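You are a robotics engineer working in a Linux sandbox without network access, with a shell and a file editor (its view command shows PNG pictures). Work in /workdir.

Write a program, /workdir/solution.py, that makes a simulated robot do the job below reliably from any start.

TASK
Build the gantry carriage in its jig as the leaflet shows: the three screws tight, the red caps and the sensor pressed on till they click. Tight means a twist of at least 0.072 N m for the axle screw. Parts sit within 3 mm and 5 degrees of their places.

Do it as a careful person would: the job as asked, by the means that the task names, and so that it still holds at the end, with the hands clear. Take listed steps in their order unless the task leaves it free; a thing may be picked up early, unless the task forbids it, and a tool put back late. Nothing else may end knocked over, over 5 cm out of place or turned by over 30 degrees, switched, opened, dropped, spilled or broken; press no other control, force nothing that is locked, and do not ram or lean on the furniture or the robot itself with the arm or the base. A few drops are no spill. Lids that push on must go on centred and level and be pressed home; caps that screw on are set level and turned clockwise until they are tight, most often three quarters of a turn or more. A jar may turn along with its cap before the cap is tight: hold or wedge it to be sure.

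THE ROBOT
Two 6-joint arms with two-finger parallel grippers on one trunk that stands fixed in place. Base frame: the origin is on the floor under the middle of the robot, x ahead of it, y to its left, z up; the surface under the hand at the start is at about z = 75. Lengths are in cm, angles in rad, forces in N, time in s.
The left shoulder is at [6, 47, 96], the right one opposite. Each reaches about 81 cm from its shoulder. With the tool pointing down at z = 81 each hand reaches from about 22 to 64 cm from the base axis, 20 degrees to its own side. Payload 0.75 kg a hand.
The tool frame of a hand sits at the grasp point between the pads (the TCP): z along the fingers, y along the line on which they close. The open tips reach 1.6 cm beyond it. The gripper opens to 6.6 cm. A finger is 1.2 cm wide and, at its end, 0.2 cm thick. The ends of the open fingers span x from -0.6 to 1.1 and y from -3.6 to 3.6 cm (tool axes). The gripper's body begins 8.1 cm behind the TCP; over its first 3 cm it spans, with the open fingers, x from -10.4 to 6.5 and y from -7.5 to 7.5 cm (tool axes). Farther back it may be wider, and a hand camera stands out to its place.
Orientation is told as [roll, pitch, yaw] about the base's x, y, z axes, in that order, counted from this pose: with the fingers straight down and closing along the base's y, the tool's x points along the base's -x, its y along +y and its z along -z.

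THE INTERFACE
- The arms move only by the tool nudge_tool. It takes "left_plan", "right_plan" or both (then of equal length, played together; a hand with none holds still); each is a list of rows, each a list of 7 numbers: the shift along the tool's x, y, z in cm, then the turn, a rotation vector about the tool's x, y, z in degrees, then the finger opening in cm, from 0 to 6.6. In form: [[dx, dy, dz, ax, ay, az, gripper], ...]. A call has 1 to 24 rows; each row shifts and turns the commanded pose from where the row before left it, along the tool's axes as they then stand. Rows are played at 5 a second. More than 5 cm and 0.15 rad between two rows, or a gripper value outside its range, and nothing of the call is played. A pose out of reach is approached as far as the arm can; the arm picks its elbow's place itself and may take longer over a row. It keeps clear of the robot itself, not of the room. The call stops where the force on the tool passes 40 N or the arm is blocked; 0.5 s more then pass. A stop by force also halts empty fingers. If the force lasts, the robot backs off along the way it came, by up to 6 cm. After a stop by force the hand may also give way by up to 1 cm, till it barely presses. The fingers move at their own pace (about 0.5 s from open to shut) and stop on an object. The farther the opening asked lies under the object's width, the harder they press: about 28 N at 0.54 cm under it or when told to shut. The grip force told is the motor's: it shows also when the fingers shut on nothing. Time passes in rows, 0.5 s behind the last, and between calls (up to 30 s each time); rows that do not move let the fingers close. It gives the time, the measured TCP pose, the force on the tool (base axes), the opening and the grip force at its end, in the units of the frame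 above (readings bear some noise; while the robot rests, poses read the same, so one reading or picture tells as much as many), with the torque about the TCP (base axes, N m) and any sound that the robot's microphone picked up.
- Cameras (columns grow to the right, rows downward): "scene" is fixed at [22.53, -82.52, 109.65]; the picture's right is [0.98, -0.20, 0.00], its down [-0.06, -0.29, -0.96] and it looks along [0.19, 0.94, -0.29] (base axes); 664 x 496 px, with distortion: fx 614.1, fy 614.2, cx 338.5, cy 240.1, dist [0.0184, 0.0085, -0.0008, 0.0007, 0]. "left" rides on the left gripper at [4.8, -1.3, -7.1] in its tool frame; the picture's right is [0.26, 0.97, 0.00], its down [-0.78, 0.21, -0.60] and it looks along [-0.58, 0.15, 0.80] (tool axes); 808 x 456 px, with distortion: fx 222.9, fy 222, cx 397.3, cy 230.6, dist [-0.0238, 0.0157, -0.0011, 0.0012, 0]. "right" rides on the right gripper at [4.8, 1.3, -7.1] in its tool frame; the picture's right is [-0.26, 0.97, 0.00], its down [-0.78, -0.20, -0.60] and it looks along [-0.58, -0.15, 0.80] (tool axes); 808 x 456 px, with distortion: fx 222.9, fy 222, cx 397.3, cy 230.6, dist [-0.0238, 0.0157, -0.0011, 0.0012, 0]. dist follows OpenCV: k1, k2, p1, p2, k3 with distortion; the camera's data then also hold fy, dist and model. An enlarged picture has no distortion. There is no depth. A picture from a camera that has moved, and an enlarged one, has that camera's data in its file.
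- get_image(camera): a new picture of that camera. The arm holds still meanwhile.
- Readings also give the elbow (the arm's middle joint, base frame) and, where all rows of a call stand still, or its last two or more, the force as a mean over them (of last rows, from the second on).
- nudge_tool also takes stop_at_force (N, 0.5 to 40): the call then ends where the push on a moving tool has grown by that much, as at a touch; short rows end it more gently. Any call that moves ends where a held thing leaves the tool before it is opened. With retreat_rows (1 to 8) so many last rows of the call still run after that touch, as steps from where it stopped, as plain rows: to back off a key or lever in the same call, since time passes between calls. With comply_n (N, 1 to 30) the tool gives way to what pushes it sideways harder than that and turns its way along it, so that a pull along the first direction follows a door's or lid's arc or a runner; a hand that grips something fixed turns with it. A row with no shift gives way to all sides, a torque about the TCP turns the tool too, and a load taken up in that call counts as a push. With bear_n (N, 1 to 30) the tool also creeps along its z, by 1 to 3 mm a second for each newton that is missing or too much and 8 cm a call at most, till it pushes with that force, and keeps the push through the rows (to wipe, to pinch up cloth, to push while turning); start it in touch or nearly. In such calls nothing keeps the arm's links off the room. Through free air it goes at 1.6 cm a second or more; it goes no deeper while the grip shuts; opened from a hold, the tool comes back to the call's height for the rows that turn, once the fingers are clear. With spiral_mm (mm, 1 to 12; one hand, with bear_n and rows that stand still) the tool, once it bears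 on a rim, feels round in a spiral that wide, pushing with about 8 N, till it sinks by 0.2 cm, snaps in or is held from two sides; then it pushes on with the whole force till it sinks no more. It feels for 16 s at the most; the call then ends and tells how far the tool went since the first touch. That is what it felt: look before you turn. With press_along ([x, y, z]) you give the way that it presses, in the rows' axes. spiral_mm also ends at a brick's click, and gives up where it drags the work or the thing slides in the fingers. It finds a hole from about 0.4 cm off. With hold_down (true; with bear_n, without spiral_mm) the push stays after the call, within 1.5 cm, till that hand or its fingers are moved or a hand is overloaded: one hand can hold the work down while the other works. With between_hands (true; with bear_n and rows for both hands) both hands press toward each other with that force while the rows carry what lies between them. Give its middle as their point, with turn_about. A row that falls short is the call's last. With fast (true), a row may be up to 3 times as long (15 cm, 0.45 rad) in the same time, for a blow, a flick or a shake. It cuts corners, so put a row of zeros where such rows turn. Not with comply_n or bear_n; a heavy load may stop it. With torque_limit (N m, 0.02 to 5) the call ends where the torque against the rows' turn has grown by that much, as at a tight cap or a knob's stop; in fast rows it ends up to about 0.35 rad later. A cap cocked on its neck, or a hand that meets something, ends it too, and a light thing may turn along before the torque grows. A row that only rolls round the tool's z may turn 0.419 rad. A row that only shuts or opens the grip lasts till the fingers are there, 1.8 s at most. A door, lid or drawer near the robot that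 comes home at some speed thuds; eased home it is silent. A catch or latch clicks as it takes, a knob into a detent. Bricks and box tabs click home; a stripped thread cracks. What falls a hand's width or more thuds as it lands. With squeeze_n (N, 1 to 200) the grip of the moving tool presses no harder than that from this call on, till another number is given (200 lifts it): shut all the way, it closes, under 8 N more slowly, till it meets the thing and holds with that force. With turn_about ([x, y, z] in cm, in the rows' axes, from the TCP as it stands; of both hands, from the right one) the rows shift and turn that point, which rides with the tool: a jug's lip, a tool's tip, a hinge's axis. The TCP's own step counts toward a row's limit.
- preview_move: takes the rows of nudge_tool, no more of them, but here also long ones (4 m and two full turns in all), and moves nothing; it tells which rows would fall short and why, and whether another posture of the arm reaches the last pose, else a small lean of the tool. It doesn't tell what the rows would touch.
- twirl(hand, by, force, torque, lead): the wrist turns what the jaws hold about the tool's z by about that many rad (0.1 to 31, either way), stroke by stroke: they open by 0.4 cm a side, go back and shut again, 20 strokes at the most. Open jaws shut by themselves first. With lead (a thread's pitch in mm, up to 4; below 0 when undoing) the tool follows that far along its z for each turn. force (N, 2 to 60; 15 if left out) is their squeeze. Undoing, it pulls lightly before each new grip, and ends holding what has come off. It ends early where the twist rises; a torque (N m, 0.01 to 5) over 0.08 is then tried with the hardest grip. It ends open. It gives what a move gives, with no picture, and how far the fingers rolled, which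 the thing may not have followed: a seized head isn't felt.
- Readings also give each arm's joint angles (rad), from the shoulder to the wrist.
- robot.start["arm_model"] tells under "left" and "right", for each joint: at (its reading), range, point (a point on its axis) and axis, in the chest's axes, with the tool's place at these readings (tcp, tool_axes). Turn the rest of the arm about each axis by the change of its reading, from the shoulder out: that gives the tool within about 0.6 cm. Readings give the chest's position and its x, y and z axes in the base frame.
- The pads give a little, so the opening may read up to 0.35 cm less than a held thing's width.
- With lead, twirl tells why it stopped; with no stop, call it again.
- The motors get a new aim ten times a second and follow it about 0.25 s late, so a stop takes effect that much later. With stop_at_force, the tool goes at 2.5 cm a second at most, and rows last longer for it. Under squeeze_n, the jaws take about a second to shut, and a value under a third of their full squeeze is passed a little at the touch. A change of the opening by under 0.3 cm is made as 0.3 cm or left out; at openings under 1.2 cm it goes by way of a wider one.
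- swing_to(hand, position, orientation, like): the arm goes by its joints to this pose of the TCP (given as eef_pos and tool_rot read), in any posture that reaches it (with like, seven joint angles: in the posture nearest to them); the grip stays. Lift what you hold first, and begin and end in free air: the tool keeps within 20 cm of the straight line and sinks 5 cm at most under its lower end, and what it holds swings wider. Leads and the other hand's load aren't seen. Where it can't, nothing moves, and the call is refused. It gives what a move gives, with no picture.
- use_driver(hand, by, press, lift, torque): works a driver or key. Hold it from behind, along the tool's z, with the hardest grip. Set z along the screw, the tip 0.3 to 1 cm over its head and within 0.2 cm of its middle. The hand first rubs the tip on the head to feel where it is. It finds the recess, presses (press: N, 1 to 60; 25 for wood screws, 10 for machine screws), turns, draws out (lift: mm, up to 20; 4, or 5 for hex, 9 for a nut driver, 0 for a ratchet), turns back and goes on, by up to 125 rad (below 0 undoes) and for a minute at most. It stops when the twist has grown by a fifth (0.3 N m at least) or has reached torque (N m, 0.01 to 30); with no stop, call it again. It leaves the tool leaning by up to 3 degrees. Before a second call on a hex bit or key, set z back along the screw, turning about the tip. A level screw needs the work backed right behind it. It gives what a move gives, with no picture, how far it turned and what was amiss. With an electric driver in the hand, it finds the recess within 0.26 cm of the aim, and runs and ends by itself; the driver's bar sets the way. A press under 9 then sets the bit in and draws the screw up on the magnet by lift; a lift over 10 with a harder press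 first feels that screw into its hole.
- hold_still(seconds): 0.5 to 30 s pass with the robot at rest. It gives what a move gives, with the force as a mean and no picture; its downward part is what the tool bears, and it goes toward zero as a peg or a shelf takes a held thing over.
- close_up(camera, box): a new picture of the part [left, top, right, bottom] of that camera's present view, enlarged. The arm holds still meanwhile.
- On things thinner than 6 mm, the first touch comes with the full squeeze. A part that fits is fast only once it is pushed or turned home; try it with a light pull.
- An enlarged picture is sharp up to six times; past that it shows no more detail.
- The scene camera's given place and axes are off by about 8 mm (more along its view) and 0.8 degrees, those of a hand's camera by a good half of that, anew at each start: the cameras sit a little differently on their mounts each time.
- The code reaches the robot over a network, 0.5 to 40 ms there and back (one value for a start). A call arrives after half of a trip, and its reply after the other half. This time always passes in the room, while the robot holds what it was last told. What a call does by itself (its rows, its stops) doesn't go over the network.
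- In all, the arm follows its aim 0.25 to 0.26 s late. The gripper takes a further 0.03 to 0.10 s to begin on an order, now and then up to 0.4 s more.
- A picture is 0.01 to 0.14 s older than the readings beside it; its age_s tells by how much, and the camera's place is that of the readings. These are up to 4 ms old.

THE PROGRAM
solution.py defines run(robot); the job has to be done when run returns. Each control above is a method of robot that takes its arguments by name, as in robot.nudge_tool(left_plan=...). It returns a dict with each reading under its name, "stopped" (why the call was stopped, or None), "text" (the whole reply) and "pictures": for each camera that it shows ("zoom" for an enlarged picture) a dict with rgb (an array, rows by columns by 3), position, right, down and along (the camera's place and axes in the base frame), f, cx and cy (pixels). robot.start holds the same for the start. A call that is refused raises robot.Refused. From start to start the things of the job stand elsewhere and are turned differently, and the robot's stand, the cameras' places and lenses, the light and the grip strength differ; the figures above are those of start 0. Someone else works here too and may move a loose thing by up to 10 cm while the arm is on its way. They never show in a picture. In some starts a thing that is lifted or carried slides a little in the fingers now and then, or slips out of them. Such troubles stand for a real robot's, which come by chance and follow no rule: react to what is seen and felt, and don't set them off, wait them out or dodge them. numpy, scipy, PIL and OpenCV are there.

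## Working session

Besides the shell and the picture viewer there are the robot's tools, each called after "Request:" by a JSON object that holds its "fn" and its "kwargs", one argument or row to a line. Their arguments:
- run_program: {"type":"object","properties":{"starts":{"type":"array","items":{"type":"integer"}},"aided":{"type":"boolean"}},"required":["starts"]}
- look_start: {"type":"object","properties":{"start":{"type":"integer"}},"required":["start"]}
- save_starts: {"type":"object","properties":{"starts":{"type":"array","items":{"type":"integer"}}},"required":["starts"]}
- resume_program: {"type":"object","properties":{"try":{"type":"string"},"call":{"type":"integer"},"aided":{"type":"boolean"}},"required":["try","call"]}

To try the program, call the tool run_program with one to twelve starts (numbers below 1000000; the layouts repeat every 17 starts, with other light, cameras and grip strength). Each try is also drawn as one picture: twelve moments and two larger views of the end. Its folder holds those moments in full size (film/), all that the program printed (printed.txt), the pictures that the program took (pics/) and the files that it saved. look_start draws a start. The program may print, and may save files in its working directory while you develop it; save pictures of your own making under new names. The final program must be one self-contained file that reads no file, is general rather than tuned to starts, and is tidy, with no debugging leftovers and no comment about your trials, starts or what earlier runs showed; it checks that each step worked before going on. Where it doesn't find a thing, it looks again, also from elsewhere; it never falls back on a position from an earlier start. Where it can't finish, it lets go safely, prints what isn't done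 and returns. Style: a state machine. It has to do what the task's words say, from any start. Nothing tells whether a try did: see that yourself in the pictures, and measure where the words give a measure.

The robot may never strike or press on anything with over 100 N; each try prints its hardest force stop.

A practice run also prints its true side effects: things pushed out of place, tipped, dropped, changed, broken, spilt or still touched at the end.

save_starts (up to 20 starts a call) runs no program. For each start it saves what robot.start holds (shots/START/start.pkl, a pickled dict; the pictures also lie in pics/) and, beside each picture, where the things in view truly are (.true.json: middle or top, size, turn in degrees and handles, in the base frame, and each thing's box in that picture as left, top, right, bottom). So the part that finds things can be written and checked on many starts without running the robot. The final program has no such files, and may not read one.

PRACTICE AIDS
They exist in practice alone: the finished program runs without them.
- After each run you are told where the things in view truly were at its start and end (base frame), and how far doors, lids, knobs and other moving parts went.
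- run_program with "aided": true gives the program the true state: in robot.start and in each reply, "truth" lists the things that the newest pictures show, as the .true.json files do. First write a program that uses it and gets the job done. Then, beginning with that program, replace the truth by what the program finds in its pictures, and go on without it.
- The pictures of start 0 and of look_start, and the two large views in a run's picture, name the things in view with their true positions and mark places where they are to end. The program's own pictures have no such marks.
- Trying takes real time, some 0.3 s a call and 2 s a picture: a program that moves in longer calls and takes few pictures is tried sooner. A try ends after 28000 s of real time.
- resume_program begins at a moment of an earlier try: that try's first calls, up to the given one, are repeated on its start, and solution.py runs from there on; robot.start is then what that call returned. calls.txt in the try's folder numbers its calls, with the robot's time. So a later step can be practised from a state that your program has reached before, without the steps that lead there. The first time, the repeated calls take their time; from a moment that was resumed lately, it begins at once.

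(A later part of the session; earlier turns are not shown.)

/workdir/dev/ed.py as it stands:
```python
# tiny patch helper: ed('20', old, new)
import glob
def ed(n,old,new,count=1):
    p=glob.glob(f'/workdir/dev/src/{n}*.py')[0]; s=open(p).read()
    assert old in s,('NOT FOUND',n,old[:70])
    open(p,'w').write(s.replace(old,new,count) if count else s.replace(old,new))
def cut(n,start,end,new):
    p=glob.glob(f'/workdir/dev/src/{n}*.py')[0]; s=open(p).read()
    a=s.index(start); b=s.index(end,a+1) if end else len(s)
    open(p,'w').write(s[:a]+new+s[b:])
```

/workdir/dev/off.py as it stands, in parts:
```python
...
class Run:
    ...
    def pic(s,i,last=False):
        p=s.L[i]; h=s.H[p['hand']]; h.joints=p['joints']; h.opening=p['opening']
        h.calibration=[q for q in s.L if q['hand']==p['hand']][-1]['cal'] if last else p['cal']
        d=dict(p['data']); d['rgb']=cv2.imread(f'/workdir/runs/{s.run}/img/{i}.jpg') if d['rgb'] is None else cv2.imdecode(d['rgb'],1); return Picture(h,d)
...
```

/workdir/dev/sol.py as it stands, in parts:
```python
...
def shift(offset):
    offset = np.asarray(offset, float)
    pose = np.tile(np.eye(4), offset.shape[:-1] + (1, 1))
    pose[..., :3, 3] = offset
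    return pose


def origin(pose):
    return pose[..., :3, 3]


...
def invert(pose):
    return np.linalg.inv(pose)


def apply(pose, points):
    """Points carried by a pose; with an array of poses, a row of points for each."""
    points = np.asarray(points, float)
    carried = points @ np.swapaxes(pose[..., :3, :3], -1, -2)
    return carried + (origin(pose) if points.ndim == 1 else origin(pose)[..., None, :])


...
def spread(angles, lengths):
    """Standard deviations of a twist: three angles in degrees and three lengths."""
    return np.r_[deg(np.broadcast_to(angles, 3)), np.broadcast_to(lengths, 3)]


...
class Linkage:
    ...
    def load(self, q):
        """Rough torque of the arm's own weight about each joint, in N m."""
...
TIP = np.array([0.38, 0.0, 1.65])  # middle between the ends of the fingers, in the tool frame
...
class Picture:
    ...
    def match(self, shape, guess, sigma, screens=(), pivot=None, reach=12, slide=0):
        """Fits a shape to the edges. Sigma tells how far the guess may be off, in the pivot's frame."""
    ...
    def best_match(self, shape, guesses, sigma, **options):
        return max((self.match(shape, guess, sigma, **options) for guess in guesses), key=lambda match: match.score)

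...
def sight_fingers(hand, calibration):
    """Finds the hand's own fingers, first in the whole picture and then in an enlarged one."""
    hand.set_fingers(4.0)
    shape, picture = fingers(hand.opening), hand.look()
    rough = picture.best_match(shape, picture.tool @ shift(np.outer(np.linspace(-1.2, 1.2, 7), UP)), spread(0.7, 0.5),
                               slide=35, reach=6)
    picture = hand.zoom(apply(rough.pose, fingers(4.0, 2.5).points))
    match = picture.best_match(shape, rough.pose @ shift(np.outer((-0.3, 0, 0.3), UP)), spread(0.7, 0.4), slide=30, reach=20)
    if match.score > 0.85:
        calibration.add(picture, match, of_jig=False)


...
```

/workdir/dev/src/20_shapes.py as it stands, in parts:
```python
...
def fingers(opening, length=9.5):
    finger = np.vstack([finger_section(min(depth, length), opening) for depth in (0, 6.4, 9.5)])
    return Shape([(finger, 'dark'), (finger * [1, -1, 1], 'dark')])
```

View /workdir/v/a.png

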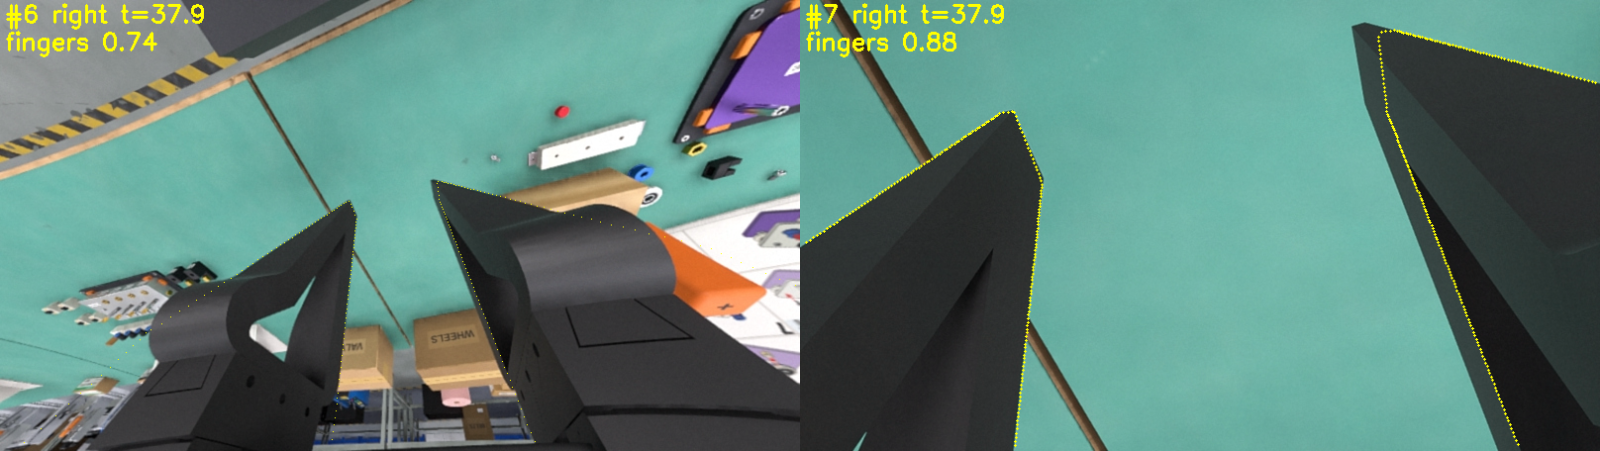

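```bash
cd /workdir/dev; cat m.py off.py; cat st.py
```

```text
# m.py "run:idx,idx run:idx" cols width gamma
from off import *
ims=[]
for spec in sys.argv[1].split():
    run,idx=spec.split(':'); R=Run(run if 'start' in run else run.replace('_','_start'))
    ims+=[R.show(i%len(R.L),float(sys.argv[4]) if len(sys.argv)>4 else 1) for i in eval('np.r_[%s]'%idx.replace('-',':'))]
mont(ims,cols=int(sys.argv[2]),w=int(sys.argv[3]))
# offline helpers: replay saved pictures
import sys,pickle,json,glob,time; sys.path.insert(0,'/workdir/dev')
from sol import *
np.set_printoptions(precision=2,suppress=True,linewidth=220)
KN={k.name:k for k in (*KINDS,DRIVER)}
class Run:
    def __init__(s,run):
        s.run=run; s.D=pickle.load(open(f'/workdir/runs/{run}/data.pkl','rb')); s.start=s.D['start']; s.no=int(run.split('start')[1])
        s.H={n:Hand(s,n) for n in('left','right')}; s.L=s.D['pics']
    def pic(s,i,last=False):
        p=s.L[i]; h=s.H[p['hand']]; h.joints=p['joints']; h.opening=p['opening']
        h.calibration=[q for q in s.L if q['hand']==p['hand']][-1]['cal'] if last else p['cal']
        d=dict(p['data']); d['rgb']=cv2.imread(f'/workdir/runs/{s.run}/img/{i}.jpg') if d['rgb'] is None else cv2.imdecode(d['rgb'],1); return Picture(h,d)
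    def show(s,i,gamma=1,best=True):
        p=s.pic(i); im=(255*(p.data['rgb']/255.)**gamma).astype('u1'); F={}
        for n,pose,sc in s.L[i]['fits']:
            if n not in F or sc>F[n][1] or not best: F[n]=(pose,sc)
        for k,(n,(pose,sc)) in enumerate(F.items()):
            draw(p,JIG if n=='jig' else fingers(p.opening) if n=='fingers' else KN[n].close_shape,pose,im)
            cv2.putText(im,f'{n} {sc:.2f}',(5,50+25*k),0,.8,(255,255,0),2)
        cv2.putText(im,f'#{i} {p.hand.name} t={s.L[i]["time"]}',(5,22),0,.8,(255,255,0),2)
        return im
def truth(start):
    T={}
    for f in glob.glob(f'/workdir/shots/{start%17}/pics/*.true.json'):
        for t in json.load(open(f))['things']: T[tuple(t['centre'])]=t
    return list(T.values())
def mont(ims,f='/workdir/v/a.png',cols=3,w=None):
    ims=[np.clip(i,0,255).astype('u1') for i in ims]
    if w: ims=[cv2.resize(i,(w,int(w*ims[0].shape[0]/ims[0].shape[1])),interpolation=cv2.INTER_AREA) for i in ims]
    ims+=[ims[0]*0]*(-len(ims)%cols)
    cv2.imwrite(f,np.vstack([np.hstack(ims[k:k+cols]) for k in range(0,len(ims),cols)])[:,:,::-1])
def draw(p,shape,pose,im=None,col=(255,255,0),screens=()):
    im=p.data['rgb'].copy() if im is None else im
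    for u in p.edge_points(shape,pose,screens)[1]: cv2.circle(im,(int(round(u[0])),int(round(u[1]))),1 if p.focal[0]>500 else 0,col,-1)
    return im
if __name__=='__main__':
    # off.py RUN indices cols width gamma
    R=Run(sys.argv[1]); I=eval('np.r_[%s]'%sys.argv[2]); a=sys.argv[3:]+[3,600,1][len(sys.argv)-3:]
    mont([R.show(i%len(R.L),float(a[2])) for i in I],cols=int(a[0]),w=int(a[1]))
# per-run digest: attempts per part, recoveries
import sys,re,glob
for d in sorted(glob.glob(f'/workdir/runs/{sys.argv[1]}_*')):
    out=''; step=''
    for l in open(d+'/log.txt'):
        m=re.match(r'(PLAN|TAKE_STANCE) call \d+ t (\S+) w \d+ (.*)',l)
        if m and m[3]!=step:
            step=m[3]; w=step.split(); out+=' '+(w[0][:2].upper() if w[0] in('starting','tightening') else [x for x in w if x in('spacer','wheel','plate','screw','idler','cap','sensor')][-1][:2])
        if m:=re.match(r'\s+attempts (\d+)',l): out+=m[1]
        if 'move' in l and 'RELAY' in l: out+='R' if 'rough' in l else 'r'
        if l.startswith('DRAG'): out+='D'
        if l.startswith('RECOVER'): out+='!'
        if l.startswith('SEARCH'): out+='?'
        if l.startswith('PRESS'): out+='p'
        if l.startswith('SHIFT'): out+='s'
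        if 'pinch gap' in l: out+='.'
        if 'bearing twist' in l: out+='b'
    print(d.split('start')[1],'L%d'%(int(d.split('start')[1])%17),re.sub(r'([.b])\1{2,}',lambda m:m[1]+'x%d'%len(m[0]),out))
```

```bash
cd /workdir/dev; cat > t58.py <<'E'
from off import *
import os
runs=[os.path.basename(d) for d in sorted(glob.glob('/workdir/runs/05[0-3]_*')+glob.glob('/workdir/runs/060_*'))]
for run in runs:
    try: R=Run(run)
    except Exception as e: continue
    I=[i for i,p in enumerate(R.L[:30]) if p['fits'] and p['fits'][0][0]=='fingers']
    for i in I[::2]:
        if not os.path.exists(f'/workdir/runs/{run}/img/{i}.jpg'): continue
        w,z=R.pic(i),R.pic(i+1); shape=fingers(w.opening)
        old=max(R.L[i+1]['fits'],key=lambda f:f[2]); rough=max(R.L[i]['fits'],key=lambda f:f[2])
        sight=apply(rough[1],TIP)-origin(z.camera)
        ms=[z.match(shape,shift(k*sight)@rough[1],spread(0.7,0.4),slide=30,reach=40) for k in (-0.06,-0.03,0,0.03,0.06)]
        m=max(ms,key=lambda m:m.score)
        print(run,i,'rough %.2f old %.2f'%(rough[2],old[2]),np.array([x.score for x in ms]),10*(apply(m.pose,TIP)-apply(old[1],TIP)),10*(apply(invert(z.tool)@m.pose,TIP)-TIP))
E
python3 t58.py
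```

```text
050_start119 0 rough 1.00 old 0.95 [0. 0. 0. 0. 0.] [-108.51  422.26  248.52] [ 304.86  147.22 -134.72]
050_start120 0 rough 1.00 old 0.94 [0. 0. 0. 0. 0.] [-110.35  476.47  246.04] [ 308.36  139.48 -141.47]
050_start121 0 rough 0.98 old 0.97 [0. 0. 0. 0. 0.] [-107.61  426.4   246.16] [ 306.16  144.21 -137.04]
050_start122 0 rough 1.00 old 0.93 [0. 0. 0. 0. 0.] [-162.87  372.76  245.64] [ 309.5   146.1  -133.62]
050_start123 0 rough 1.00 old 0.93 [0. 0. 0. 0. 0.] [-178.21  384.01  243.01] [ 312.02  150.66 -136.7 ]
050_start124 0 rough 0.97 old 0.92 [0. 0. 0. 0. 0.] [-159.06  342.03  243.27] [ 307.1   147.39 -137.84]
050_start125 0 rough 1.00 old 0.95 [0. 0. 0. 0. 0.] [-139.93  486.03  236.76] [ 309.43  142.81 -139.52]
050_start126 0 rough 0.99 old 0.91 [0. 0. 0. 0. 0.] [-101.76  433.63  244.84] [ 309.37  142.81 -139.48]
050_start131 0 rough 1.00 old 0.95 [0. 0. 0. 0. 0.] [-113.96  461.5   258.33] [ 310.31  145.67 -142.91]
050_start132 0 rough 0.43 old 0.43 [0. 0. 0. 0. 0.] [-64.21  56.43  26.12] [ 79.38  41.52 -14.81]
050_start132 2 rough 0.45 old 0.36 [0. 0. 0. 0. 0.] [116.   134.78  -8.38] [137.36 114.81  13.02]
050_start132 4 rough 0.38 old 0.43 [0. 0. 0. 0. 0.] [-127.73   27.49   -0.56] [102.37 -67.2  -43.06]
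050_start132 6 rough 0.58 old 0.43 [0. 0. 0. 0. 0.] [  50.82 -112.07    3.18] [  27.13 -103.85   53.98]
050_start132 8 rough 0.42 old 0.39 [0. 0. 0. 0. 0.] [ -27.19 -121.23   -9.34] [-128.31   -4.15   -5.03]
050_start132 10 rough 0.37 old 0.42 [0. 0. 0. 0. 0.] [ 113.37 -156.16    3.72] [-69.81 185.54  -4.76]
050_start132 16 rough 0.44 old 0.43 [0. 0. 0. 0. 0.] [-66.55  55.91  30.18] [ 81.08  40.91 -18.73]
050_start132 18 rough 0.44 old 0.50 [0. 0. 0. 0. 0.] [107.35 127.44   0.36] [133.8  110.89  12.76]
050_start132 20 rough 0.38 old 0.44 [0. 0. 0. 0. 0.] [-131.34   25.94   -0.81] [103.75 -70.44 -43.26]
050_start132 22 rough 0.45 old 0.43 [0. 0. 0. 0. 0.] [  57.14 -109.02    3.2 ] [  21.38 -104.59   52.25]
050_start132 24 rough 0.44 old 0.39 [0. 0. 0. 0. 0.] [ -33.68 -122.47    3.96] [-128.84   -5.16   -5.73]
050_start132 26 rough 0.38 old 0.42 [0. 0. 0. 0. 0.] [ 122.44 -153.34    5.11] [-63.74 191.62  -0.64]
050_start134 0 rough 1.00 old 0.93 [0. 0. 0. 0. 0.] [-116.38  475.13  246.41] [ 306.27  137.91 -144.62]
050_start135 0 rough 1.00 old 0.92 [0. 0. 0. 0. 0.] [-160.59  366.02  252.57] [ 306.83  144.29 -131.76]
051_start17 0 rough 1.00 old 0.90 [0. 0. 0. 0. 0.] [-111.79  410.83  253.2 ] [ 311.8   138.04 -136.94]
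051_start29 0 rough 1.00 old 0.93 [0. 0. 0. 0. 0.] [-113.53  459.31  256.31] [ 310.06  137.8  -143.05]
051_start32 0 rough 1.00 old 0.92 [0. 0. 0. 0. 0.] [-117.29  486.8   244.13] [ 306.79  147.46 -138.73]
053_start137 0 rough 0.78 old 1.00 [1. 1. 1. 1. 1.] [-0. -0.  0.] [-4.29  1.16 -0.83]
053_start137 6 rough 0.86 old 1.00 [1. 1. 1. 1. 1.] [-0.  0.  0.] [ 3.55  2.21 -0.79]
053_start138 0 rough 0.87 old 0.95 [0.95 0.95 0.95 0.95 0.95] [-0.   -0.    0.01] [ 5.49 -0.59 -9.32]
053_start138 6 rough 0.80 old 0.99 [0.99 0.99 0.99 0.99 0.99] [ 0. -0. -0.] [1.74 1.63 2.43]
053_start139 0 rough 0.81 old 1.00 [1. 1. 1. 1. 1.] [ 0. -0.  0.] [ 1.24  3.19 -5.49]
053_start139 6 rough 0.86 old 0.99 [0.99 0.99 0.99 0.99 0.99] [-0. -0.  0.] [-1.15  5.32 -3.39]
053_start140 0 rough 0.87 old 1.00 [1. 1. 1. 1. 1.] [-0. -0.  0.] [ 1.73  2.44 -5.72]
053_start140 6 rough 0.82 old 0.99 [0.99 0.99 0.99 0.99 0.99] [ 0. -0.  0.] [-0.52  1.05  0.24]
053_start142 0 rough 0.83 old 1.00 [1. 1. 1. 1. 1.] [-0. -0.  0.] [ 1.41 -0.69  0.84]
053_start142 6 rough 0.87 old 1.00 [1.   1.   1.   1.   0.99] [-0.  0.  0.] [ 1.38  4.27 -4.48]
053_start143 0 rough 0.89 old 1.00 [1. 1. 1. 1. 1.] [-0. -0.  0.] [ -3.89   0.54 -10.33]
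053_start143 6 rough 0.84 old 0.98 [0.98 0.98 0.98 0.98 0.98] [ 0.  0. -0.] [ 0.66  6.04 -5.4 ]
053_start144 0 rough 0.86 old 1.00 [1. 1. 1. 1. 1.] [-0. -0.  0.] [-4.11  1.46 -2.52]
053_start144 6 rough 0.91 old 0.99 [0.99 0.99 0.99 0.99 0.99] [-0.  0.  0.] [ 5.78  3.45 -7.5 ]
053_start145 0 rough 0.77 old 1.00 [1. 1. 1. 1. 1.] [-0.  0.  0.] [ 1.76 -2.75  4.99]
053_start145 6 rough 0.81 old 1.00 [1. 1. 1. 1. 1.] [-0. -0.  0.] [ 2.87 -1.54  1.31]
053_start146 0 rough 0.80 old 1.00 [1. 1. 1. 1. 1.] [-0. -0.  0.] [-2.84 -3.61 -2.79]
053_start146 6 rough 0.92 old 1.00 [1. 1. 1. 1. 1.] [-0.  0.  0.] [ 2.19  4.44 -9.37]
053_start149 0 rough 0.82 old 1.00 [1. 1. 1. 1. 1.] [ 0.   -0.    0.01] [-5.5   0.35 -2.37]
053_start149 6 rough 0.88 old 0.99 [0.99 0.99 0.99 0.99 0.99] [0. 0. 0.] [ 5.7  1.9 -4. ]
053_start150 0 rough 0.84 old 1.00 [1. 1. 1. 1. 1.] [-0. -0.  0.] [ 8.02 -0.63 -3.11]
053_start150 6 rough 0.84 old 0.99 [0.99 0.99 0.99 0.99 0.99] [ 0. -0.  0.] [ 1.87 -0.44 -2.3 ]
053_start152 0 rough 0.88 old 1.00 [1. 1. 1. 1. 1.] [-0.  0. -0.] [ 3.69 -1.33 -8.9 ]
053_start152 6 rough 0.89 old 1.00 [1. 1. 1. 1. 1.] [-0.  0.  0.] [ 5.02 -1.28 -8.49]
060_start154 0 rough 0.81 old 1.00 [1. 1. 1. 1. 1.] [-0. -0.  0.] [ 3.23 -1.39  2.13]
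060_start154 6 rough 0.84 old 0.99 [0.99 0.99 0.99 0.99 0.99] [-0.  0.  0.] [ 2.74  1.39 -4.28]
060_start156 0 rough 0.75 old 1.00 [1. 1. 1. 1. 1.] [-0. -0.  0.] [-4.66  3.35  5.56]
060_start156 6 rough 0.87 old 0.98 [0.98 0.98 0.98 0.98 0.98] [0. 0. 0.] [ 5.98  0.79 -4.11]
060_start158 0 rough 0.80 old 0.98 [0.98 0.98 0.98 0.98 0.99] [-0.    0.   -0.01] [-3.28  3.51  1.56]
060_start158 6 rough 0.86 old 1.00 [1. 1. 1. 1. 1.] [-0.  0.  0.] [ 4.26 -0.37 -2.12]
060_start160 0 rough 0.80 old 1.00 [1. 1. 1. 1. 1.] [ 0. -0.  0.] [0.37 1.31 1.27]
060_start160 6 rough 0.74 old 0.88 [0.98 0.99 0.98 0.98 0.98] [ 2.17 -2.05 -6.02] [-7.03 -1.61  7.76]
060_start162 0 rough 0.84 old 1.00 [1. 1. 1. 1. 1.] [-0. -0.  0.] [ 2.89 -0.03 -7.3 ]
060_start162 6 rough 0.80 old 1.00 [1. 1. 1. 1. 1.] [ 0. -0.  0.] [-5.27 -2.11  1.47]
060_start167 0 rough 0.89 old 1.00 [1. 1. 1. 1. 1.] [-0. -0.  0.] [ 5.07 -2.56 -3.3 ]
060_start167 6 rough 0.80 old 1.00 [1.   1.   0.99 0.99 0.99] [-0.    0.    0.01] [-2.4   0.01  0.57]
```

```bash
cd /workdir/dev; python3 - <<'E'
from ed import *
ed('80',"""    match = picture.best_match(shape, rough.pose @ shift(np.outer((-0.3, 0, 0.3), UP)), spread(0.7, 0.4), slide=30, reach=20)
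    if match.score > 0.85:""","""    guesses = shift(np.outer((0, -0.04, 0.04), apply(rough.pose, TIP) - origin(picture.camera))) @ rough.pose
    match = picture.best_match(shape, guesses, spread(0.7, 0.4), slide=30, reach=40)
    if match.score > 0.9:""")
E
for s in 156 160; do grep -n -B22 -A12 -m1 'force' ../runs/060_start$s/log.txt | cut -c1-220; echo ------; done
```

```text
96-NEXT_STEP call 149 t 151.2 w 145 
97-PLAN call 149 t 151.2 w 145 tool plate
98-    move left tool plate FIT  0.8 [39.87 25.36 75.03] [44.36  5.96 79.53] tilts [15, 15]
99-SIGHT_POSTS call 149 t 151.2 w 145 
100-      way [[29.0, 45.0, 103.0], [45.0, 7.0, 85.0], [45.0, 7.0, 85.0]] 3.5
101-      pic #65
102-    support 0.97 [ 1.33 -1.4   0.85] [-0.15 -0.17  0.13]
103-APPROACH call 152 t 156.5 w 149 
104-      way [[45.0, 7.0, 85.0], [41.0, 25.0, 81.0], [41.0, 25.0, 81.0]] 3.5
105-      pic #66
106-      pic #67
107-    located 0.95 [ 1.04 -1.55  2.1 ]
108-      step [ 0.16 -1.54  0.77] [ 0.   -0.01 -0.13] None [-1.7  1.9  3. ]
109-PICK call 157 t 161.8 w 154 
110-      step [-0.19 -1.06  0.44] [ 0.17 -0.04  0.21] None [-3.3  2.4  2.8]
111-      step [1.   0.74 0.82] [ 0.52 -0.41 -0.35] 0 [-3.6  2.1  2.9]
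112-      step [ 0.17 -0.34 -0.25] [ 0.08 -0.45  0.06] 0 [-1.8  1.3 -0.7]
113-    gripped 2.38 [-0.56 -0.12 -0.73]
114-      pic #68
115-    held 0.89 [ 0.1   0.09 -0.14] [ 0.01  0.03 -0.04]
116-LAY_PLATE call 164 t 166.9 w 160 
117-      way [[41.0, 25.0, 81.0], [40.0, 12.0, 84.0], [45.0, 7.0, 84.0]] 3.5
118:      !! 165 stopped in row 16 (left hand): the force on the tool passed its limit  []
119-tool plate: the left arm was stopped: stopped in row 16 (left hand): the force on the tool passed its limit at 50 N (the readings are from after the stop); the commanded pose is now the measured one
120-RECOVER call 166 t 172.6 w 167 
121-SET_DOWN call 167 t 173.9 w 168 
122-      way [[43.0, 18.0, 86.0], [41.0, 25.0, 81.0], [41.0, 25.0, 81.0]] 3.5
123-      step [ 1.33 -0.53  0.22] [ 0.03 -0.24 -0.  ] 0 [-5.8  3.2  2. ]
124-      step [ 0.25 -0.03 -0.15] [ 0.05  0.05 -0.14] 5 [-3.7  2.2  0.5]
125-      step [-0.57  0.13  0.08] [0.24 0.48 0.25] 5 [ 2.6 -0.7 -0.4]
126-      step [-1.02  0.48 -0.39] [ 0.34  0.6  -0.01] 5 [ 1.3 -0.6  1.6]
127-      step [ 0.58 -0.37  3.63] [ 0.03  0.17 -0.05] 5 [-2.2  0.7  0.9]
128-      step [0.08 0.16 0.15] [ 0.22  0.48 -0.11] 5 [ 0.8 -1.   0.9]
129-      step [-0.35 -0.84  4.62] [0.16 0.54 0.4 ] 5 [-1.1  0.1 -0.6]
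130-      step [ 1.33 -0.81  2.7 ] [0.08 0.08 0.19] 5 [-5.1  2.4  4.2]
------
93-parts [4, 2, 3, 1, 5, 2, 2, 1]
94-NEXT_STEP call 143 t 150.4 w 140 
95-PLAN call 143 t 150.4 w 140 tool plate
96-    move left tool plate FIT  1.1 [34.95 22.59 74.84] [39.67  1.4  79.34] tilts [15, 15]
97-SIGHT_POSTS call 143 t 150.4 w 140 
98-      way [[29.0, 45.0, 103.0], [40.0, 2.0, 85.0], [40.0, 2.0, 85.0]] 3.5
99-      pic #59
100-    support 0.96 [ 0.78 -0.09  0.22] [-0.04 -0.11  0.1 ]
101-APPROACH call 146 t 156.1 w 145 
102-      way [[40.0, 2.0, 85.0], [35.0, 23.0, 80.0], [35.0, 23.0, 80.0]] 3.5
103-      pic #60
104-      pic #61
105-    located 0.88 [0.44 2.03 1.21]
106-      step [ 0.06  0.02 -1.09] [-0.59 -0.06  0.47] None [-0.4 -0.1  2.9]
107-PICK call 151 t 160.8 w 149 
108-      step [-0.32  0.63  0.61] [-0.42 -0.11  0.51] None [-1.  -0.6  3. ]
109-      step [ 0.14 -0.78  0.36] [-0.6   0.12  0.07] 0 [ 1.8 -1.1  2.3]
110-    gripped 2.39 [ 0.19 -0.57  0.84]
111-      pic #62
112-    held 0.84 [-0.08  0.03  0.07] [0.09 0.2  0.1 ]
113-LAY_PLATE call 157 t 165.2 w 156 
114-      way [[35.0, 8.0, 83.0], [40.0, 2.0, 83.0], [40.0, 2.0, 83.0]] 3.5
115:      !! 158 stopped in row 10 (left hand): the force on the tool passed its limit  []
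116-tool plate: the left arm was stopped: stopped in row 10 (left hand): the force on the tool passed its limit at 40 N (the readings are from after the stop); the commanded pose is now the measured one
117-RECOVER call 159 t 169.5 w 161 
118-SET_DOWN call 160 t 170.9 w 163 
119-      way [[37.0, 5.0, 82.0], [35.0, 16.0, 81.0], [35.0, 23.0, 81.0]] 3.5
120-      !! 161 stopped in row 7 (left hand): the held thing left the tool; the comman []
121-tool plate: the left arm was stopped: stopped in row 7 (left hand): the held thing left the tool; the commanded pose is now the measured one
122-RECOVER call 162 t 174.1 w 165 
123-      pic #63
124-NEXT_STEP call 167 t 177.8 w 169 
125-PLAN call 167 t 177.8 w 169 tool plate
126-    no move for []
127-SEARCH call 167 t 177.8 w 169 
------
```

```bash
cd /workdir/dev; python3 st.py 053; python3 st.py 060; cat mock.py | head -70; cat t33.py; cat bn.py
```

```text
137 L1  sp1 sp1 sp1 wh1 wh1 wh?1 sp1p sp5 sp1 pl sc1 ST.x12!. scr1 ST. scr1 ST. TI.x7bb TI.x7bb TI.x8bb id1 id1 ser1 ca2p ca1
138 L2 R sp1 sp!1 sp1 wh1 wh1 wh1 sp1 sp1 sp1 pl sc1 ST.. scr1 ST. scr1 ST. TI.x9bb TI.x8bb TI.x12!.x6bb id1 id1 serr1 ca1 ca1
139 L3 R!!?DDR sp1 sp1 sp1 wh1 wh1 wh???DD1 sp1 sp3 sp1 pl sc1 ST. sc1 ST.. scr1 ST.. TI.x6bb TI.x8bx5 TI.x8bx4 id1 id1 serr1 ca1 ca1p
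140 L4 R?RR sp1 sp1 sp1 wh1 wh1 wh1 sp1 sp1 sp1 pl sc!rr1 ST. scr?1 ST.. sc1 ST. TI.x7bb TI.x8bx6!.bb TI.x7bb id1 id2 serr1 ca3 caR!R1
142 L6 R!R?R sp1 sp1 sp1 wh1 wh1 wh1 sp1 sp?5 sp1 pl scr!1 ST.x3 sc1 ST. scr1 ST. TI.x7bb TI.x7bb TI.x3b.x7bx6!.x4b.!.x5b!.x4bx3.x3!.x6bx6!.x14!.x4bx6!..!
143 L7  sp1 sp1 sp1 wh1 wh1 wh2 sp1 sp2 sp1 pl sc1 ST. scrr1 ST. scrR1 ST. TI.x22bx6!.x3bb TI.x7bb TI.x10bx3 id1 id1 ser1 ca1 ca1
144 L8 R sp1 sp1 sp2 wh2 wh1 wh1 sp1 sp1 sp1 pls sc1 ST.. sc1 ST. scr1 ST. TI.x7bb TI.x8bb TI.x7bb id2 id1 ser1 ca2 ca1
145 L9 RRRR?R?RRRR sp1 sp1 sp1 wh1 wh1 wh1 sp1 sp1 sp1 pl sc1 ST. scr1 ST. sc?R!1 ST. TI.x7b..b.b.b.b.b.b.x3b.b.x3bb.x3b..b
146 L10 RR?RR?RR sp1 sp1 sp2 wh2 wh1 wh2 sp1 sp1 sp1 pl sc2 ST.. scr2 ST.. scRRRrrRR?R?R?R?RR?
149 L13  sp1 sp1 sp1 wh2 wh1 wh1 sp1 sp1 sp1 pl sc!rr1 ST.!. scr1 ST. sc?1 ST. TI.x8bb TI.x7bb TI.x6bx3 id1 id1 ser1 ca1 ca1
150 L14 ?R sp2 sp1 sp1 wh1 wh1 wh!1 sp1 sp1 sp3 pl sc!r1 ST. sc1 ST. scR1 ST. TI.x7bx6!.bb TI.x7bb..bb.b.x3bx6!.bx5.bx3.x3b.bx5.x3bx5.b.x3bx6!.x5b
152 L16 DR!R?R!RR?R!DDDR sp1 sp1 sp1 wh1 wh1 wh?1 sp1 sp1 sp1 pl scr2 ST. scrr1 ST.. scDDDD?rRRR?D?!?R?
154 L1  pls sc1 scrr1 scr1
156 L3  pl!? sc1 sc1 scr1
158 L5  pl sc1 sc1 scR?1
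160 L7  pl!!?s sc1 sc!!r9 scr!1!!!!!!
162 L9  pl scr!1 sc1 scR!1
167 L14  pls sc1 sc1 scr1
# dry run of the state machine on a kinematic stand-in: catches plain programming errors
import sys,traceback
from bn import *
import builtins
class Mock:
    class Refused(Exception): pass
    def __init__(s,start):
        s.start=start; s.pose={}; s.w={}; s.calls=0
        for n,side in(('left',1),('right',-1)):
            s.pose[n]=shift([29,45*side,103])@pointing(0); s.w[n]=0.
    def reply(s,stopped=None,text=''):
        s.calls+=1; r=dict(text=text,stopped=stopped,time_s=0,pictures={k:s.start['pictures']['left'] for k in('left','right','zoom')})
        for n in s.pose:
            r[n+'_eef_pos']=origin(s.pose[n]); r[n+'_tool_rot']=Rotation.from_matrix((s.pose[n]@pointing(0))[:3,:3]).as_euler('xyz')
            r[n+'_width']=s.w[n]; r[n+'_contact_force']=np.zeros(3); r[n+'_ft_torque']=np.zeros(3)
        return r
    def swing_to(s,hand,position,orientation,like):
        assert np.isfinite(position).all()
        p=shift(position); p[:3,:3]=Rotation.from_euler('xyz',orientation).as_matrix(); s.pose[hand]=p@pointing(0); return s.reply()
    def nudge_tool(s,left_plan=None,right_plan=None,**k):
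        n='left' if left_plan else 'right'; rows=left_plan or right_plan; assert len(rows)<=24 and np.isfinite(rows).all()
        for r in rows: s.pose[n]=s.pose[n]@from_twist(np.r_[deg(r[3:6]),r[:3]]); assert 0<=r[6]<=6.6
        g=rows[-1][6]; st=A.state.name
        if g==0 and st=='RUN_DOWN': g=0.77
        elif g==0 and A.move and st not in('PRESS','INSPECT','DRAG'): g=A.move.grasp.width-0.12
        s.w[n]=g
        return s.reply('torque' if 'torque_limit' in k else None,'click' if st=='PRESS' else '')
    def get_image(s,**k): return s.reply()
    close_up=get_image
for run in sys.argv[1:]:
    hands,B=bench(int(run)); R=Mock(pickle.load(open(f'/workdir/shots/0/start.pkl','rb'))); A=Assembly(R); A.bench=B; A.state=State.NEXT_STEP
    Picture.__init__=dbg_init=__import__('dbg')._init
    Picture.match=lambda self,shape,guess,*a,**k: Match(guess,0.9)
    Picture.match_screw=lambda self,guesses,*a,**k: Match(guesses[0],0.9)
    Picture.slide_onto=lambda *a,**k:(np.zeros(3),0,1)
    Bench.scan=lambda *a:None; Friction.offset=lambda *a:np.zeros(6); Hand.COMPLIANCE=Hand.COMPLIANCE*0.01
    GAPS={}
    sol.survey=lambda hands,bench,offset=0,near=None: near is not None and bench.parts.append(Part(A.part.kind,A.part.pose))
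    from off import truth
    T=np.array([t['centre'] for t in truth(int(run)) if 'screw' in t['name']]).reshape(-1,3)
    for p in B.loose(SCREW): p.credit=0.9 if len(T) and norm(T-p.middle,axis=1).min()<1.2 else 0.5 if norm((p.middle-origin(B.fittings[BAR_SHAPE]))[:2])>9 else 0.3
    def head(self): k=self.step.name.split()[-2]; GAPS[k]=max(GAPS.get(k,0.57)-0.07,0); return GAPS[k]
    Assembly.sight_head=head
    sol.print=lambda *a: builtins.print(*a) if a[0][0]!=' ' or a[0]=='    move' and (a[4] or float(a[5])>14) or 'no move' in a[0] else None
    for h in A.hands: h.read(R.reply()); h.anchor()
    t0=time.time(); seq=[]
    while A.state is not State.DONE: seq.append(A.state.name); A.advance()
    print(run,'left',len(A.steps),'calls',R.calls,'%.0fs'%(time.time()-t0),{k:v for k,v in Counter(seq).items() if k in('RECOVER','SEARCH','SET_DOWN','DRAG')},flush=True)
from bn import *
from why import why
for a in sys.argv[1:]:
    L,*xy=a.split(':'); hands,B=bench(int(L)); print('L',L,origin(B.jig))
    for c in xy:
        x,y=map(float,c.split(',')); s=min(B.loose(),key=lambda p:norm(p.middle[:2]-[x,y]))
        if s.kind in(SCREW,SENSOR): print('axis',s.pose[:3,2])
        for h in hands: why([h],Relief(B,s),replace(s.kind,folds=1,grasps=rough_grasps(s)),s.pose,n=6)
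from dbg import *
import sol
sol.print=lambda *a:None
KN={k.name:k for k in KINDS}; BN=pickle.load(open('/workdir/dev/benches.pkl','rb'))
class R0: start=pickle.load(open('/workdir/shots/0/start.pkl','rb'))
def bench(L):
    d=BN[L]; B=Bench(d['jig']); B.parts=[Part(KN[n],p) for n,p in d['parts']]; B.carving.shown=d['shown']; B.carving.views=d['views']
    for p in B.parts: p.pose=p.kind.settled(p.pose,B.level)
    hands=[Hand(R0,'left'),Hand(R0,'right')]
    for h in hands: h.joints=parked(h)
    return hands,B
def built(B):
    return [Part(s.kind,(B.jig@shift(4.5*UP) if s.on_plate else B.jig)@s.place,True) for s in leaflet() if s.kind and s.gap is None]
```

```bash
cd /workdir; grep -n -E 'move |RECOVER|SEARCH|no move|^[a-z].*: |felt|gripped|dragged|located' runs/053_start146/log.txt | cut -c1-200 | head -90
```

```text
89:    move right axle screw RELAY rough 3.2 [ 30.91 -11.01  75.35] [26.72 -2.27 75.35] tilts [12, 12]
95:    located -0.12 [4.55 8.71 0.  ]
104:    move right axle screw RELAY rough 5.0 [ 31.21 -10.17  75.35] [ 26.57 -30.32  75.35] tilts [38, 38]
110:    located -0.25 [ 1.29 -0.54  0.  ]
119:SEARCH call 155 t 166.0 w 192 
170:    move right axle screw RELAY rough 3.2 [ 30.9  -11.04  75.35] [ 26.47 -30.24  75.35] tilts [15, 15]
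176:    located -0.09 [ 7.35 11.72  0.  ]
185:    move right axle screw RELAY rough 4.3 [ 31.16 -10.21  75.35] [ 26.47 -30.23  75.35] tilts [21, 21]
191:    located -0.23 [2.59 1.41 0.  ]
200:SEARCH call 257 t 269.7 w 303 
239:    move right axle screw RELAY rough 4.3 [31.08 -9.87 76.17] [ 25.44 -30.4   76.17] tilts [19, 19]
245:    located -0.32 [ 0.94 -1.96  0.  ]
254:    move right belt idler RELAY rough 7.4 [ 57.91 -32.91  75.13] [26.   -2.57 75.13] tilts [10, 10]
259:    located 0.71 [ 0.14 -0.08 -0.47]
265:    felt 0.47 [-0.83  0.27 -4.67]
268:    gripped 2.31 [-1.19 -0.27 -0.19]
279:    move right round spacer FIT  1.5 [27.92 -9.81 75.13] [42.91 -5.11 76.53] tilts [15, 15]
285:    located 0.88 [-0.31 -0.16  1.24]
291:    gripped 1.46 [-0.71 -0.16  0.01]
314:    move right round spacer FIT  1.2 [ 30.42 -19.63  75.13] [ 42.91 -13.51  76.53] tilts [15, 15]
319:    located 0.91 [-1.29  1.04  1.35]
324:    gripped 1.46 [0.51 0.03 0.72]
348:    move left hexagon spacer FIT  2.6 [27.2  25.73 75.13] [35.71 -9.32 76.53] tilts [25, 25]
354:    located 0.80 [ 0.11 -0.91 -0.55]
360:    gripped 1.6 [-0.86  1.15 -0.54]
393:    move right guide wheel FIT  1.5 [41.15  1.96 75.13] [42.91 -5.11 77.53] tilts [20, 20]
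402:    located 0.81 [ 0.99 -0.11  1.74]
410:    gripped 3.71 [-0.87 -1.5  -0.33]
441:    move right guide wheel FIT  3.7 [50.97  4.65 75.13] [ 42.91 -13.51  77.53] tilts [35, 35]
446:    located 0.94 [ 0.01 -0.43  1.09]
452:    gripped 3.71 [ 0.47  0.19 -0.05]
475:    move left guide wheel FIT  1.8 [41.26 17.47 75.13] [35.71 -9.32 77.53] tilts [25, 25]
481:    located 0.79 [ 0.02 -0.05  0.72]
486:    gripped 3.77 [-1.28 -0.44  1.05]
518:    move right round spacer FIT  1.5 [ 23.27 -12.66  75.13] [42.91 -5.11 78.63] tilts [15, 15]
528:    located 0.62 [ 0.37  0.62 -1.88]
533:    gripped 1.46 [ 0.08  0.15 -0.15]
556:    move right round spacer FIT  1.1 [ 46.34 -21.04  75.13] [ 42.91 -13.51  78.63] tilts [15, 15]
562:    located 1.00 [-0.72  0.41  1.55]
567:    gripped 1.46 [1.26 1.   0.4 ]
589:    move right hexagon spacer FIT  3.0 [53.5  -2.78 75.13] [35.71 -9.32 78.63] tilts [30, 30]
594:    located 0.99 [-0.93 -0.49  0.72]
599:    gripped 1.6 [-0.32  0.67  1.09]
622:    move right tool plate FIT  1.7 [29.29  9.89 75.13] [39.31 -9.31 79.63] tilts [20, 20]
631:    located 0.92 [ 1.33 -0.94  1.65]
639:    gripped 2.38 [-0.33  0.18 -0.47]
662:    move right axle screw FIT  5.9 [56.34 -9.97 75.35] [42.96 -5.08 79.63] tilts [23, 55]
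668:    located 0.94 [-0.5  -0.31  0.68]
672:    located 0.93 [ 0.69 -0.24 -0.17]
680:    felt -0.01 [0.21 1.77 0.09]
684:    gripped 0.78 [-0.04  0.61  0.27]
732:    move right axle screw RELAY  11.8 [ 41.76 -41.14  75.35] [33.88  5.53 75.35] tilts [13, 13]
738:    located 0.97 [-0.84  0.64  1.11]
742:    located 0.97 [ 0.05  0.05 -0.22]
748:    felt -0.08 [1.53 0.44 0.76]
754:    gripped 0.78 [0.11 0.02 1.68]
766:    move right axle screw FIT  3.2 [33.73  5.35 75.35] [ 42.95 -13.48  79.63] tilts [38, 40]
772:    located 0.92 [-0.13  0.77  0.  ]
776:    located 0.95 [-0.05 -0.13 -0.01]
782:    felt 0.04 [ 0.89  0.29 -0.4 ]
785:    gripped 0.78 [-0.17 -0.5   0.44]
833:    move right axle screw RELAY rough 3.9 [30.95 -9.78 76.17] [ 25.73 -10.96  76.17] tilts [15, 15]
843:    located 0.76 [ 1.75 -4.47  0.  ]
848:    move right axle screw FIT  6.7 [32.66 -9.67 75.35] [35.75 -9.28 79.63] tilts [38, 40]
854:    located -0.10 [-7.45 -3.44  0.  ]
863:    move right axle screw RELAY rough 4.3 [31.18 -8.83 76.17] [ 25.49 -10.8   76.17] tilts [12, 12]
873:    located -0.15 [  4.12 -11.19   0.  ]
882:    move right axle screw RELAY rough 5.6 [ 30.99 -10.25  75.35] [26.56 -9.73 75.35] tilts [21, 21]
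888:    located -0.21 [9.3  3.12 0.  ]
897:    move left axle screw RELAY  14.0 [34.63  1.08 76.17] [33.88  5.53 75.35] tilts [15, 32]
904:    located 0.47 [-2.92  7.51  0.  ]
909:    move right axle screw RELAY  11.3 [ 35.75 -20.94  75.35] [25.32  5.53 75.35] tilts [7, 7]
920:    located -0.45 [15.02  7.8   0.  ]
926:    move right axle screw RELAY rough 5.5 [30.71 -9.42 75.35] [ 26.78 -10.2   75.35] tilts [19, 19]
932:    located 0.72 [ -1.3  -10.56   0.  ]
936:    move right axle screw RELAY rough 3.7 [ 30.58 -10.48  75.35] [26.51 -9.69 75.35] tilts [21, 21]
947:    located -0.15 [8.57 4.78 0.  ]
960:    no move for []
961:SEARCH call 872 t 1023.8 w 1267 
996:    move right axle screw RELAY rough 4.3 [31.15 -9.92 76.17] [25.55 -9.72 76.17] tilts [29, 29]
1002:    located -0.32 [ 4.77 -3.59  0.  ]
1007:    no move for []
1008:SEARCH call 959 t 1121.3 w 1348 
1045:    move right axle screw RELAY rough 4.1 [ 31.04 -10.7   75.35] [25.5  -9.68 75.35] tilts [26, 26]
1051:    located -0.19 [13.05  8.72  0.  ]
1060:    no move for []
1061:SEARCH call 1050 t 1220.5 w 1447 
1106:    move right axle screw RELAY rough 5.5 [ 31.16 -10.31  75.35] [26.46 -9.65 75.35] tilts [21, 21]
1112:    located -0.24 [2.22 1.23 0.  ]
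1117:    no move for []
```

```bash
cd /workdir; sed -n '833,860p' runs/053_start146/log.txt | cut -c1-160; sed -n '89,97p;926,934p' runs/053_start146/log.txt | cut -c1-160; head -c 2500 runs/053_start146/printed.txt; python3 - <<'E'
import json,glob
for f in glob.glob('/workdir/shots/10/pics/*.true.json'):
    for t in json.load(open(f))['things']:
        if 'screw' in t['name'] or 'jig' in t['name']: print(f[-22:],t)
E
```

```text
    move right axle screw RELAY rough 3.9 [30.95 -9.78 76.17] [ 25.73 -10.96  76.17] tilts [15, 15]
APPROACH call 815 t 938.9 w 1176 
      way [[36.0, -14.0, 87.0], [31.0, -10.0, 85.0], [31.0, -10.0, 80.0]] 3.5
      pic #251
      pic #252
    identify round spacer 0.08 0.23 [ 35.96 -19.61  75.63] grey
    edges 0.22 [-0.84  5.12  3.41]
    identify axle screw 0.63 0.42 [ 36.48 -20.65  75.52] grey
      pic #253
    edges 0.28 [-0.77 -0.78 -5.45]
    located 0.76 [ 1.75 -4.47  0.  ]
    edges 0.27 [-0.04 -0.43 -0.55]
    lies otherwise 0.88 0.76
NEXT_STEP call 821 t 952.7 w 1186 
PLAN call 821 t 952.7 w 1186 axle screw in the front post
    move right axle screw FIT  6.7 [32.66 -9.67 75.35] [35.75 -9.28 79.63] tilts [38, 40]
APPROACH call 821 t 952.7 w 1186 
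      way [[31.0, -11.0, 85.0], [31.0, -10.0, 85.0], [31.0, -10.0, 80.0]] 3.5
      pic #254
      pic #255
    edges 0.12 [ 2.03  0.29 -1.17]
    located -0.10 [-7.45 -3.44  0.  ]
    edges 0.06 [-2.27 -0.55  1.64]
      pic #256
      pic #257
    identify round spacer 0.09 0.78 [ 30.47 -10.1   75.63] grey
    edges 0.34 [ 3.72  0.82 -3.  ]
    identify axle screw 0.68 0.50 [31.37 -9.53 75.83] grey
    move right axle screw RELAY rough 3.2 [ 30.91 -11.01  75.35] [26.72 -2.27 75.35] tilts [12, 12]
APPROACH call 143 t 148.1 w 167 
      way [[29.0, -45.0, 103.0], [32.0, -11.0, 80.0], [32.0, -11.0, 80.0]] 3.5
      pic #59
      pic #60
    edges 0.37 [ 0.71 -1.38 -2.95]
    located -0.12 [4.55 8.71 0.  ]
    edges 0.21 [-1.45  0.8   3.16]
      pic #61
    move right axle screw RELAY rough 5.5 [30.71 -9.42 75.35] [ 26.78 -10.2   75.35] tilts [19, 19]
APPROACH call 858 t 1004.4 w 1245 
      way [[37.0, -20.0, 82.0], [31.0, -17.0, 85.0], [31.0, -10.0, 80.0]] 3.5
      pic #275
      pic #276
    edges 0.32 [0.31 0.73 4.56]
    located 0.72 [ -1.3  -10.56   0.  ]
    edges 0.42 [ 0.19 -2.1  -9.38]
NEXT_STEP call 863 t 1015.9 w 1253 
left 10 DONE calls 1243 cpu 130 wall 1652 recov 0 | way [[31.0, -9.0, 83.0], [29.0, -45.0, 103.0], [29.0, -45.0, 103.0]] 3.5
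cs/000_scene.true.json {'name': 'axle screw', 'centre': [32.1, -9.8, 75.7], 'size': [0.9, 0.9, 1.6], 'yaw': -164.0, 'tilt': 115, 'foot_top_z': [75.0, 76.5], 'box': [368, 283, 379, 290]}
cs/000_scene.true.json {'name': 'axle screw', 'centre': [56.2, -10.6, 75.3], 'size': [0.9, 0.9, 1.6], 'yaw': 131.0, 'tilt': 78, 'foot_top_z': [74.6, 76.1], 'box': [219, 273, 226, 282]}
cs/000_scene.true.json {'name': 'axle screw', 'centre': [41.3, -41.4, 75.3], 'size': [0.9, 0.9, 1.6], 'yaw': -37.0, 'tilt': 78, 'foot_top_z': [74.6, 76.1], 'box': [334, 222, 342, 227]}
cs/000_right.true.json {'name': 'axle screw', 'centre': [32.1, -9.8, 75.7], 'size': [0.9, 0.9, 1.6], 'yaw': -164.0, 'tilt': 115, 'foot_top_z': [75.0, 76.5], 'box': [576, -38, 592, -13]}
cs/000_right.true.json {'name': 'axle screw', 'centre': [56.2, -10.6, 75.3], 'size': [0.9, 0.9, 1.6], 'yaw': 131.0, 'tilt': 78, 'foot_top_z': [74.6, 76.1]}
cs/000_right.true.json {'name': 'axle screw', 'centre': [41.3, -41.4, 75.3], 'size': [0.9, 0.9, 1.6], 'yaw': -37.0, 'tilt': 78, 'foot_top_z': [74.6, 76.1], 'box': [321, 140, 331, 152]}
ics/000_left.true.json {'name': 'axle screw', 'centre': [32.1, -9.8, 75.7], 'size': [0.9, 0.9, 1.6], 'yaw': -164.0, 'tilt': 115, 'foot_top_z': [75.0, 76.5], 'box': [293, 101, 300, 115]}
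ics/000_left.true.json {'name': 'axle screw', 'centre': [56.2, -10.6, 75.3], 'size': [0.9, 0.9, 1.6], 'yaw': 131.0, 'tilt': 78, 'foot_top_z': [74.6, 76.1]}
ics/000_left.true.json {'name': 'axle screw', 'centre': [41.3, -41.4, 75.3], 'size': [0.9, 0.9, 1.6], 'yaw': -37.0, 'tilt': 78, 'foot_top_z': [74.6, 76.1], 'box': [26, 90, 52, 108]}
```

```bash
cd /workdir/dev; python3 m.py "053_146:59,60,251,253,255,276" 3 660 0.8
```

```text
(no output)
```

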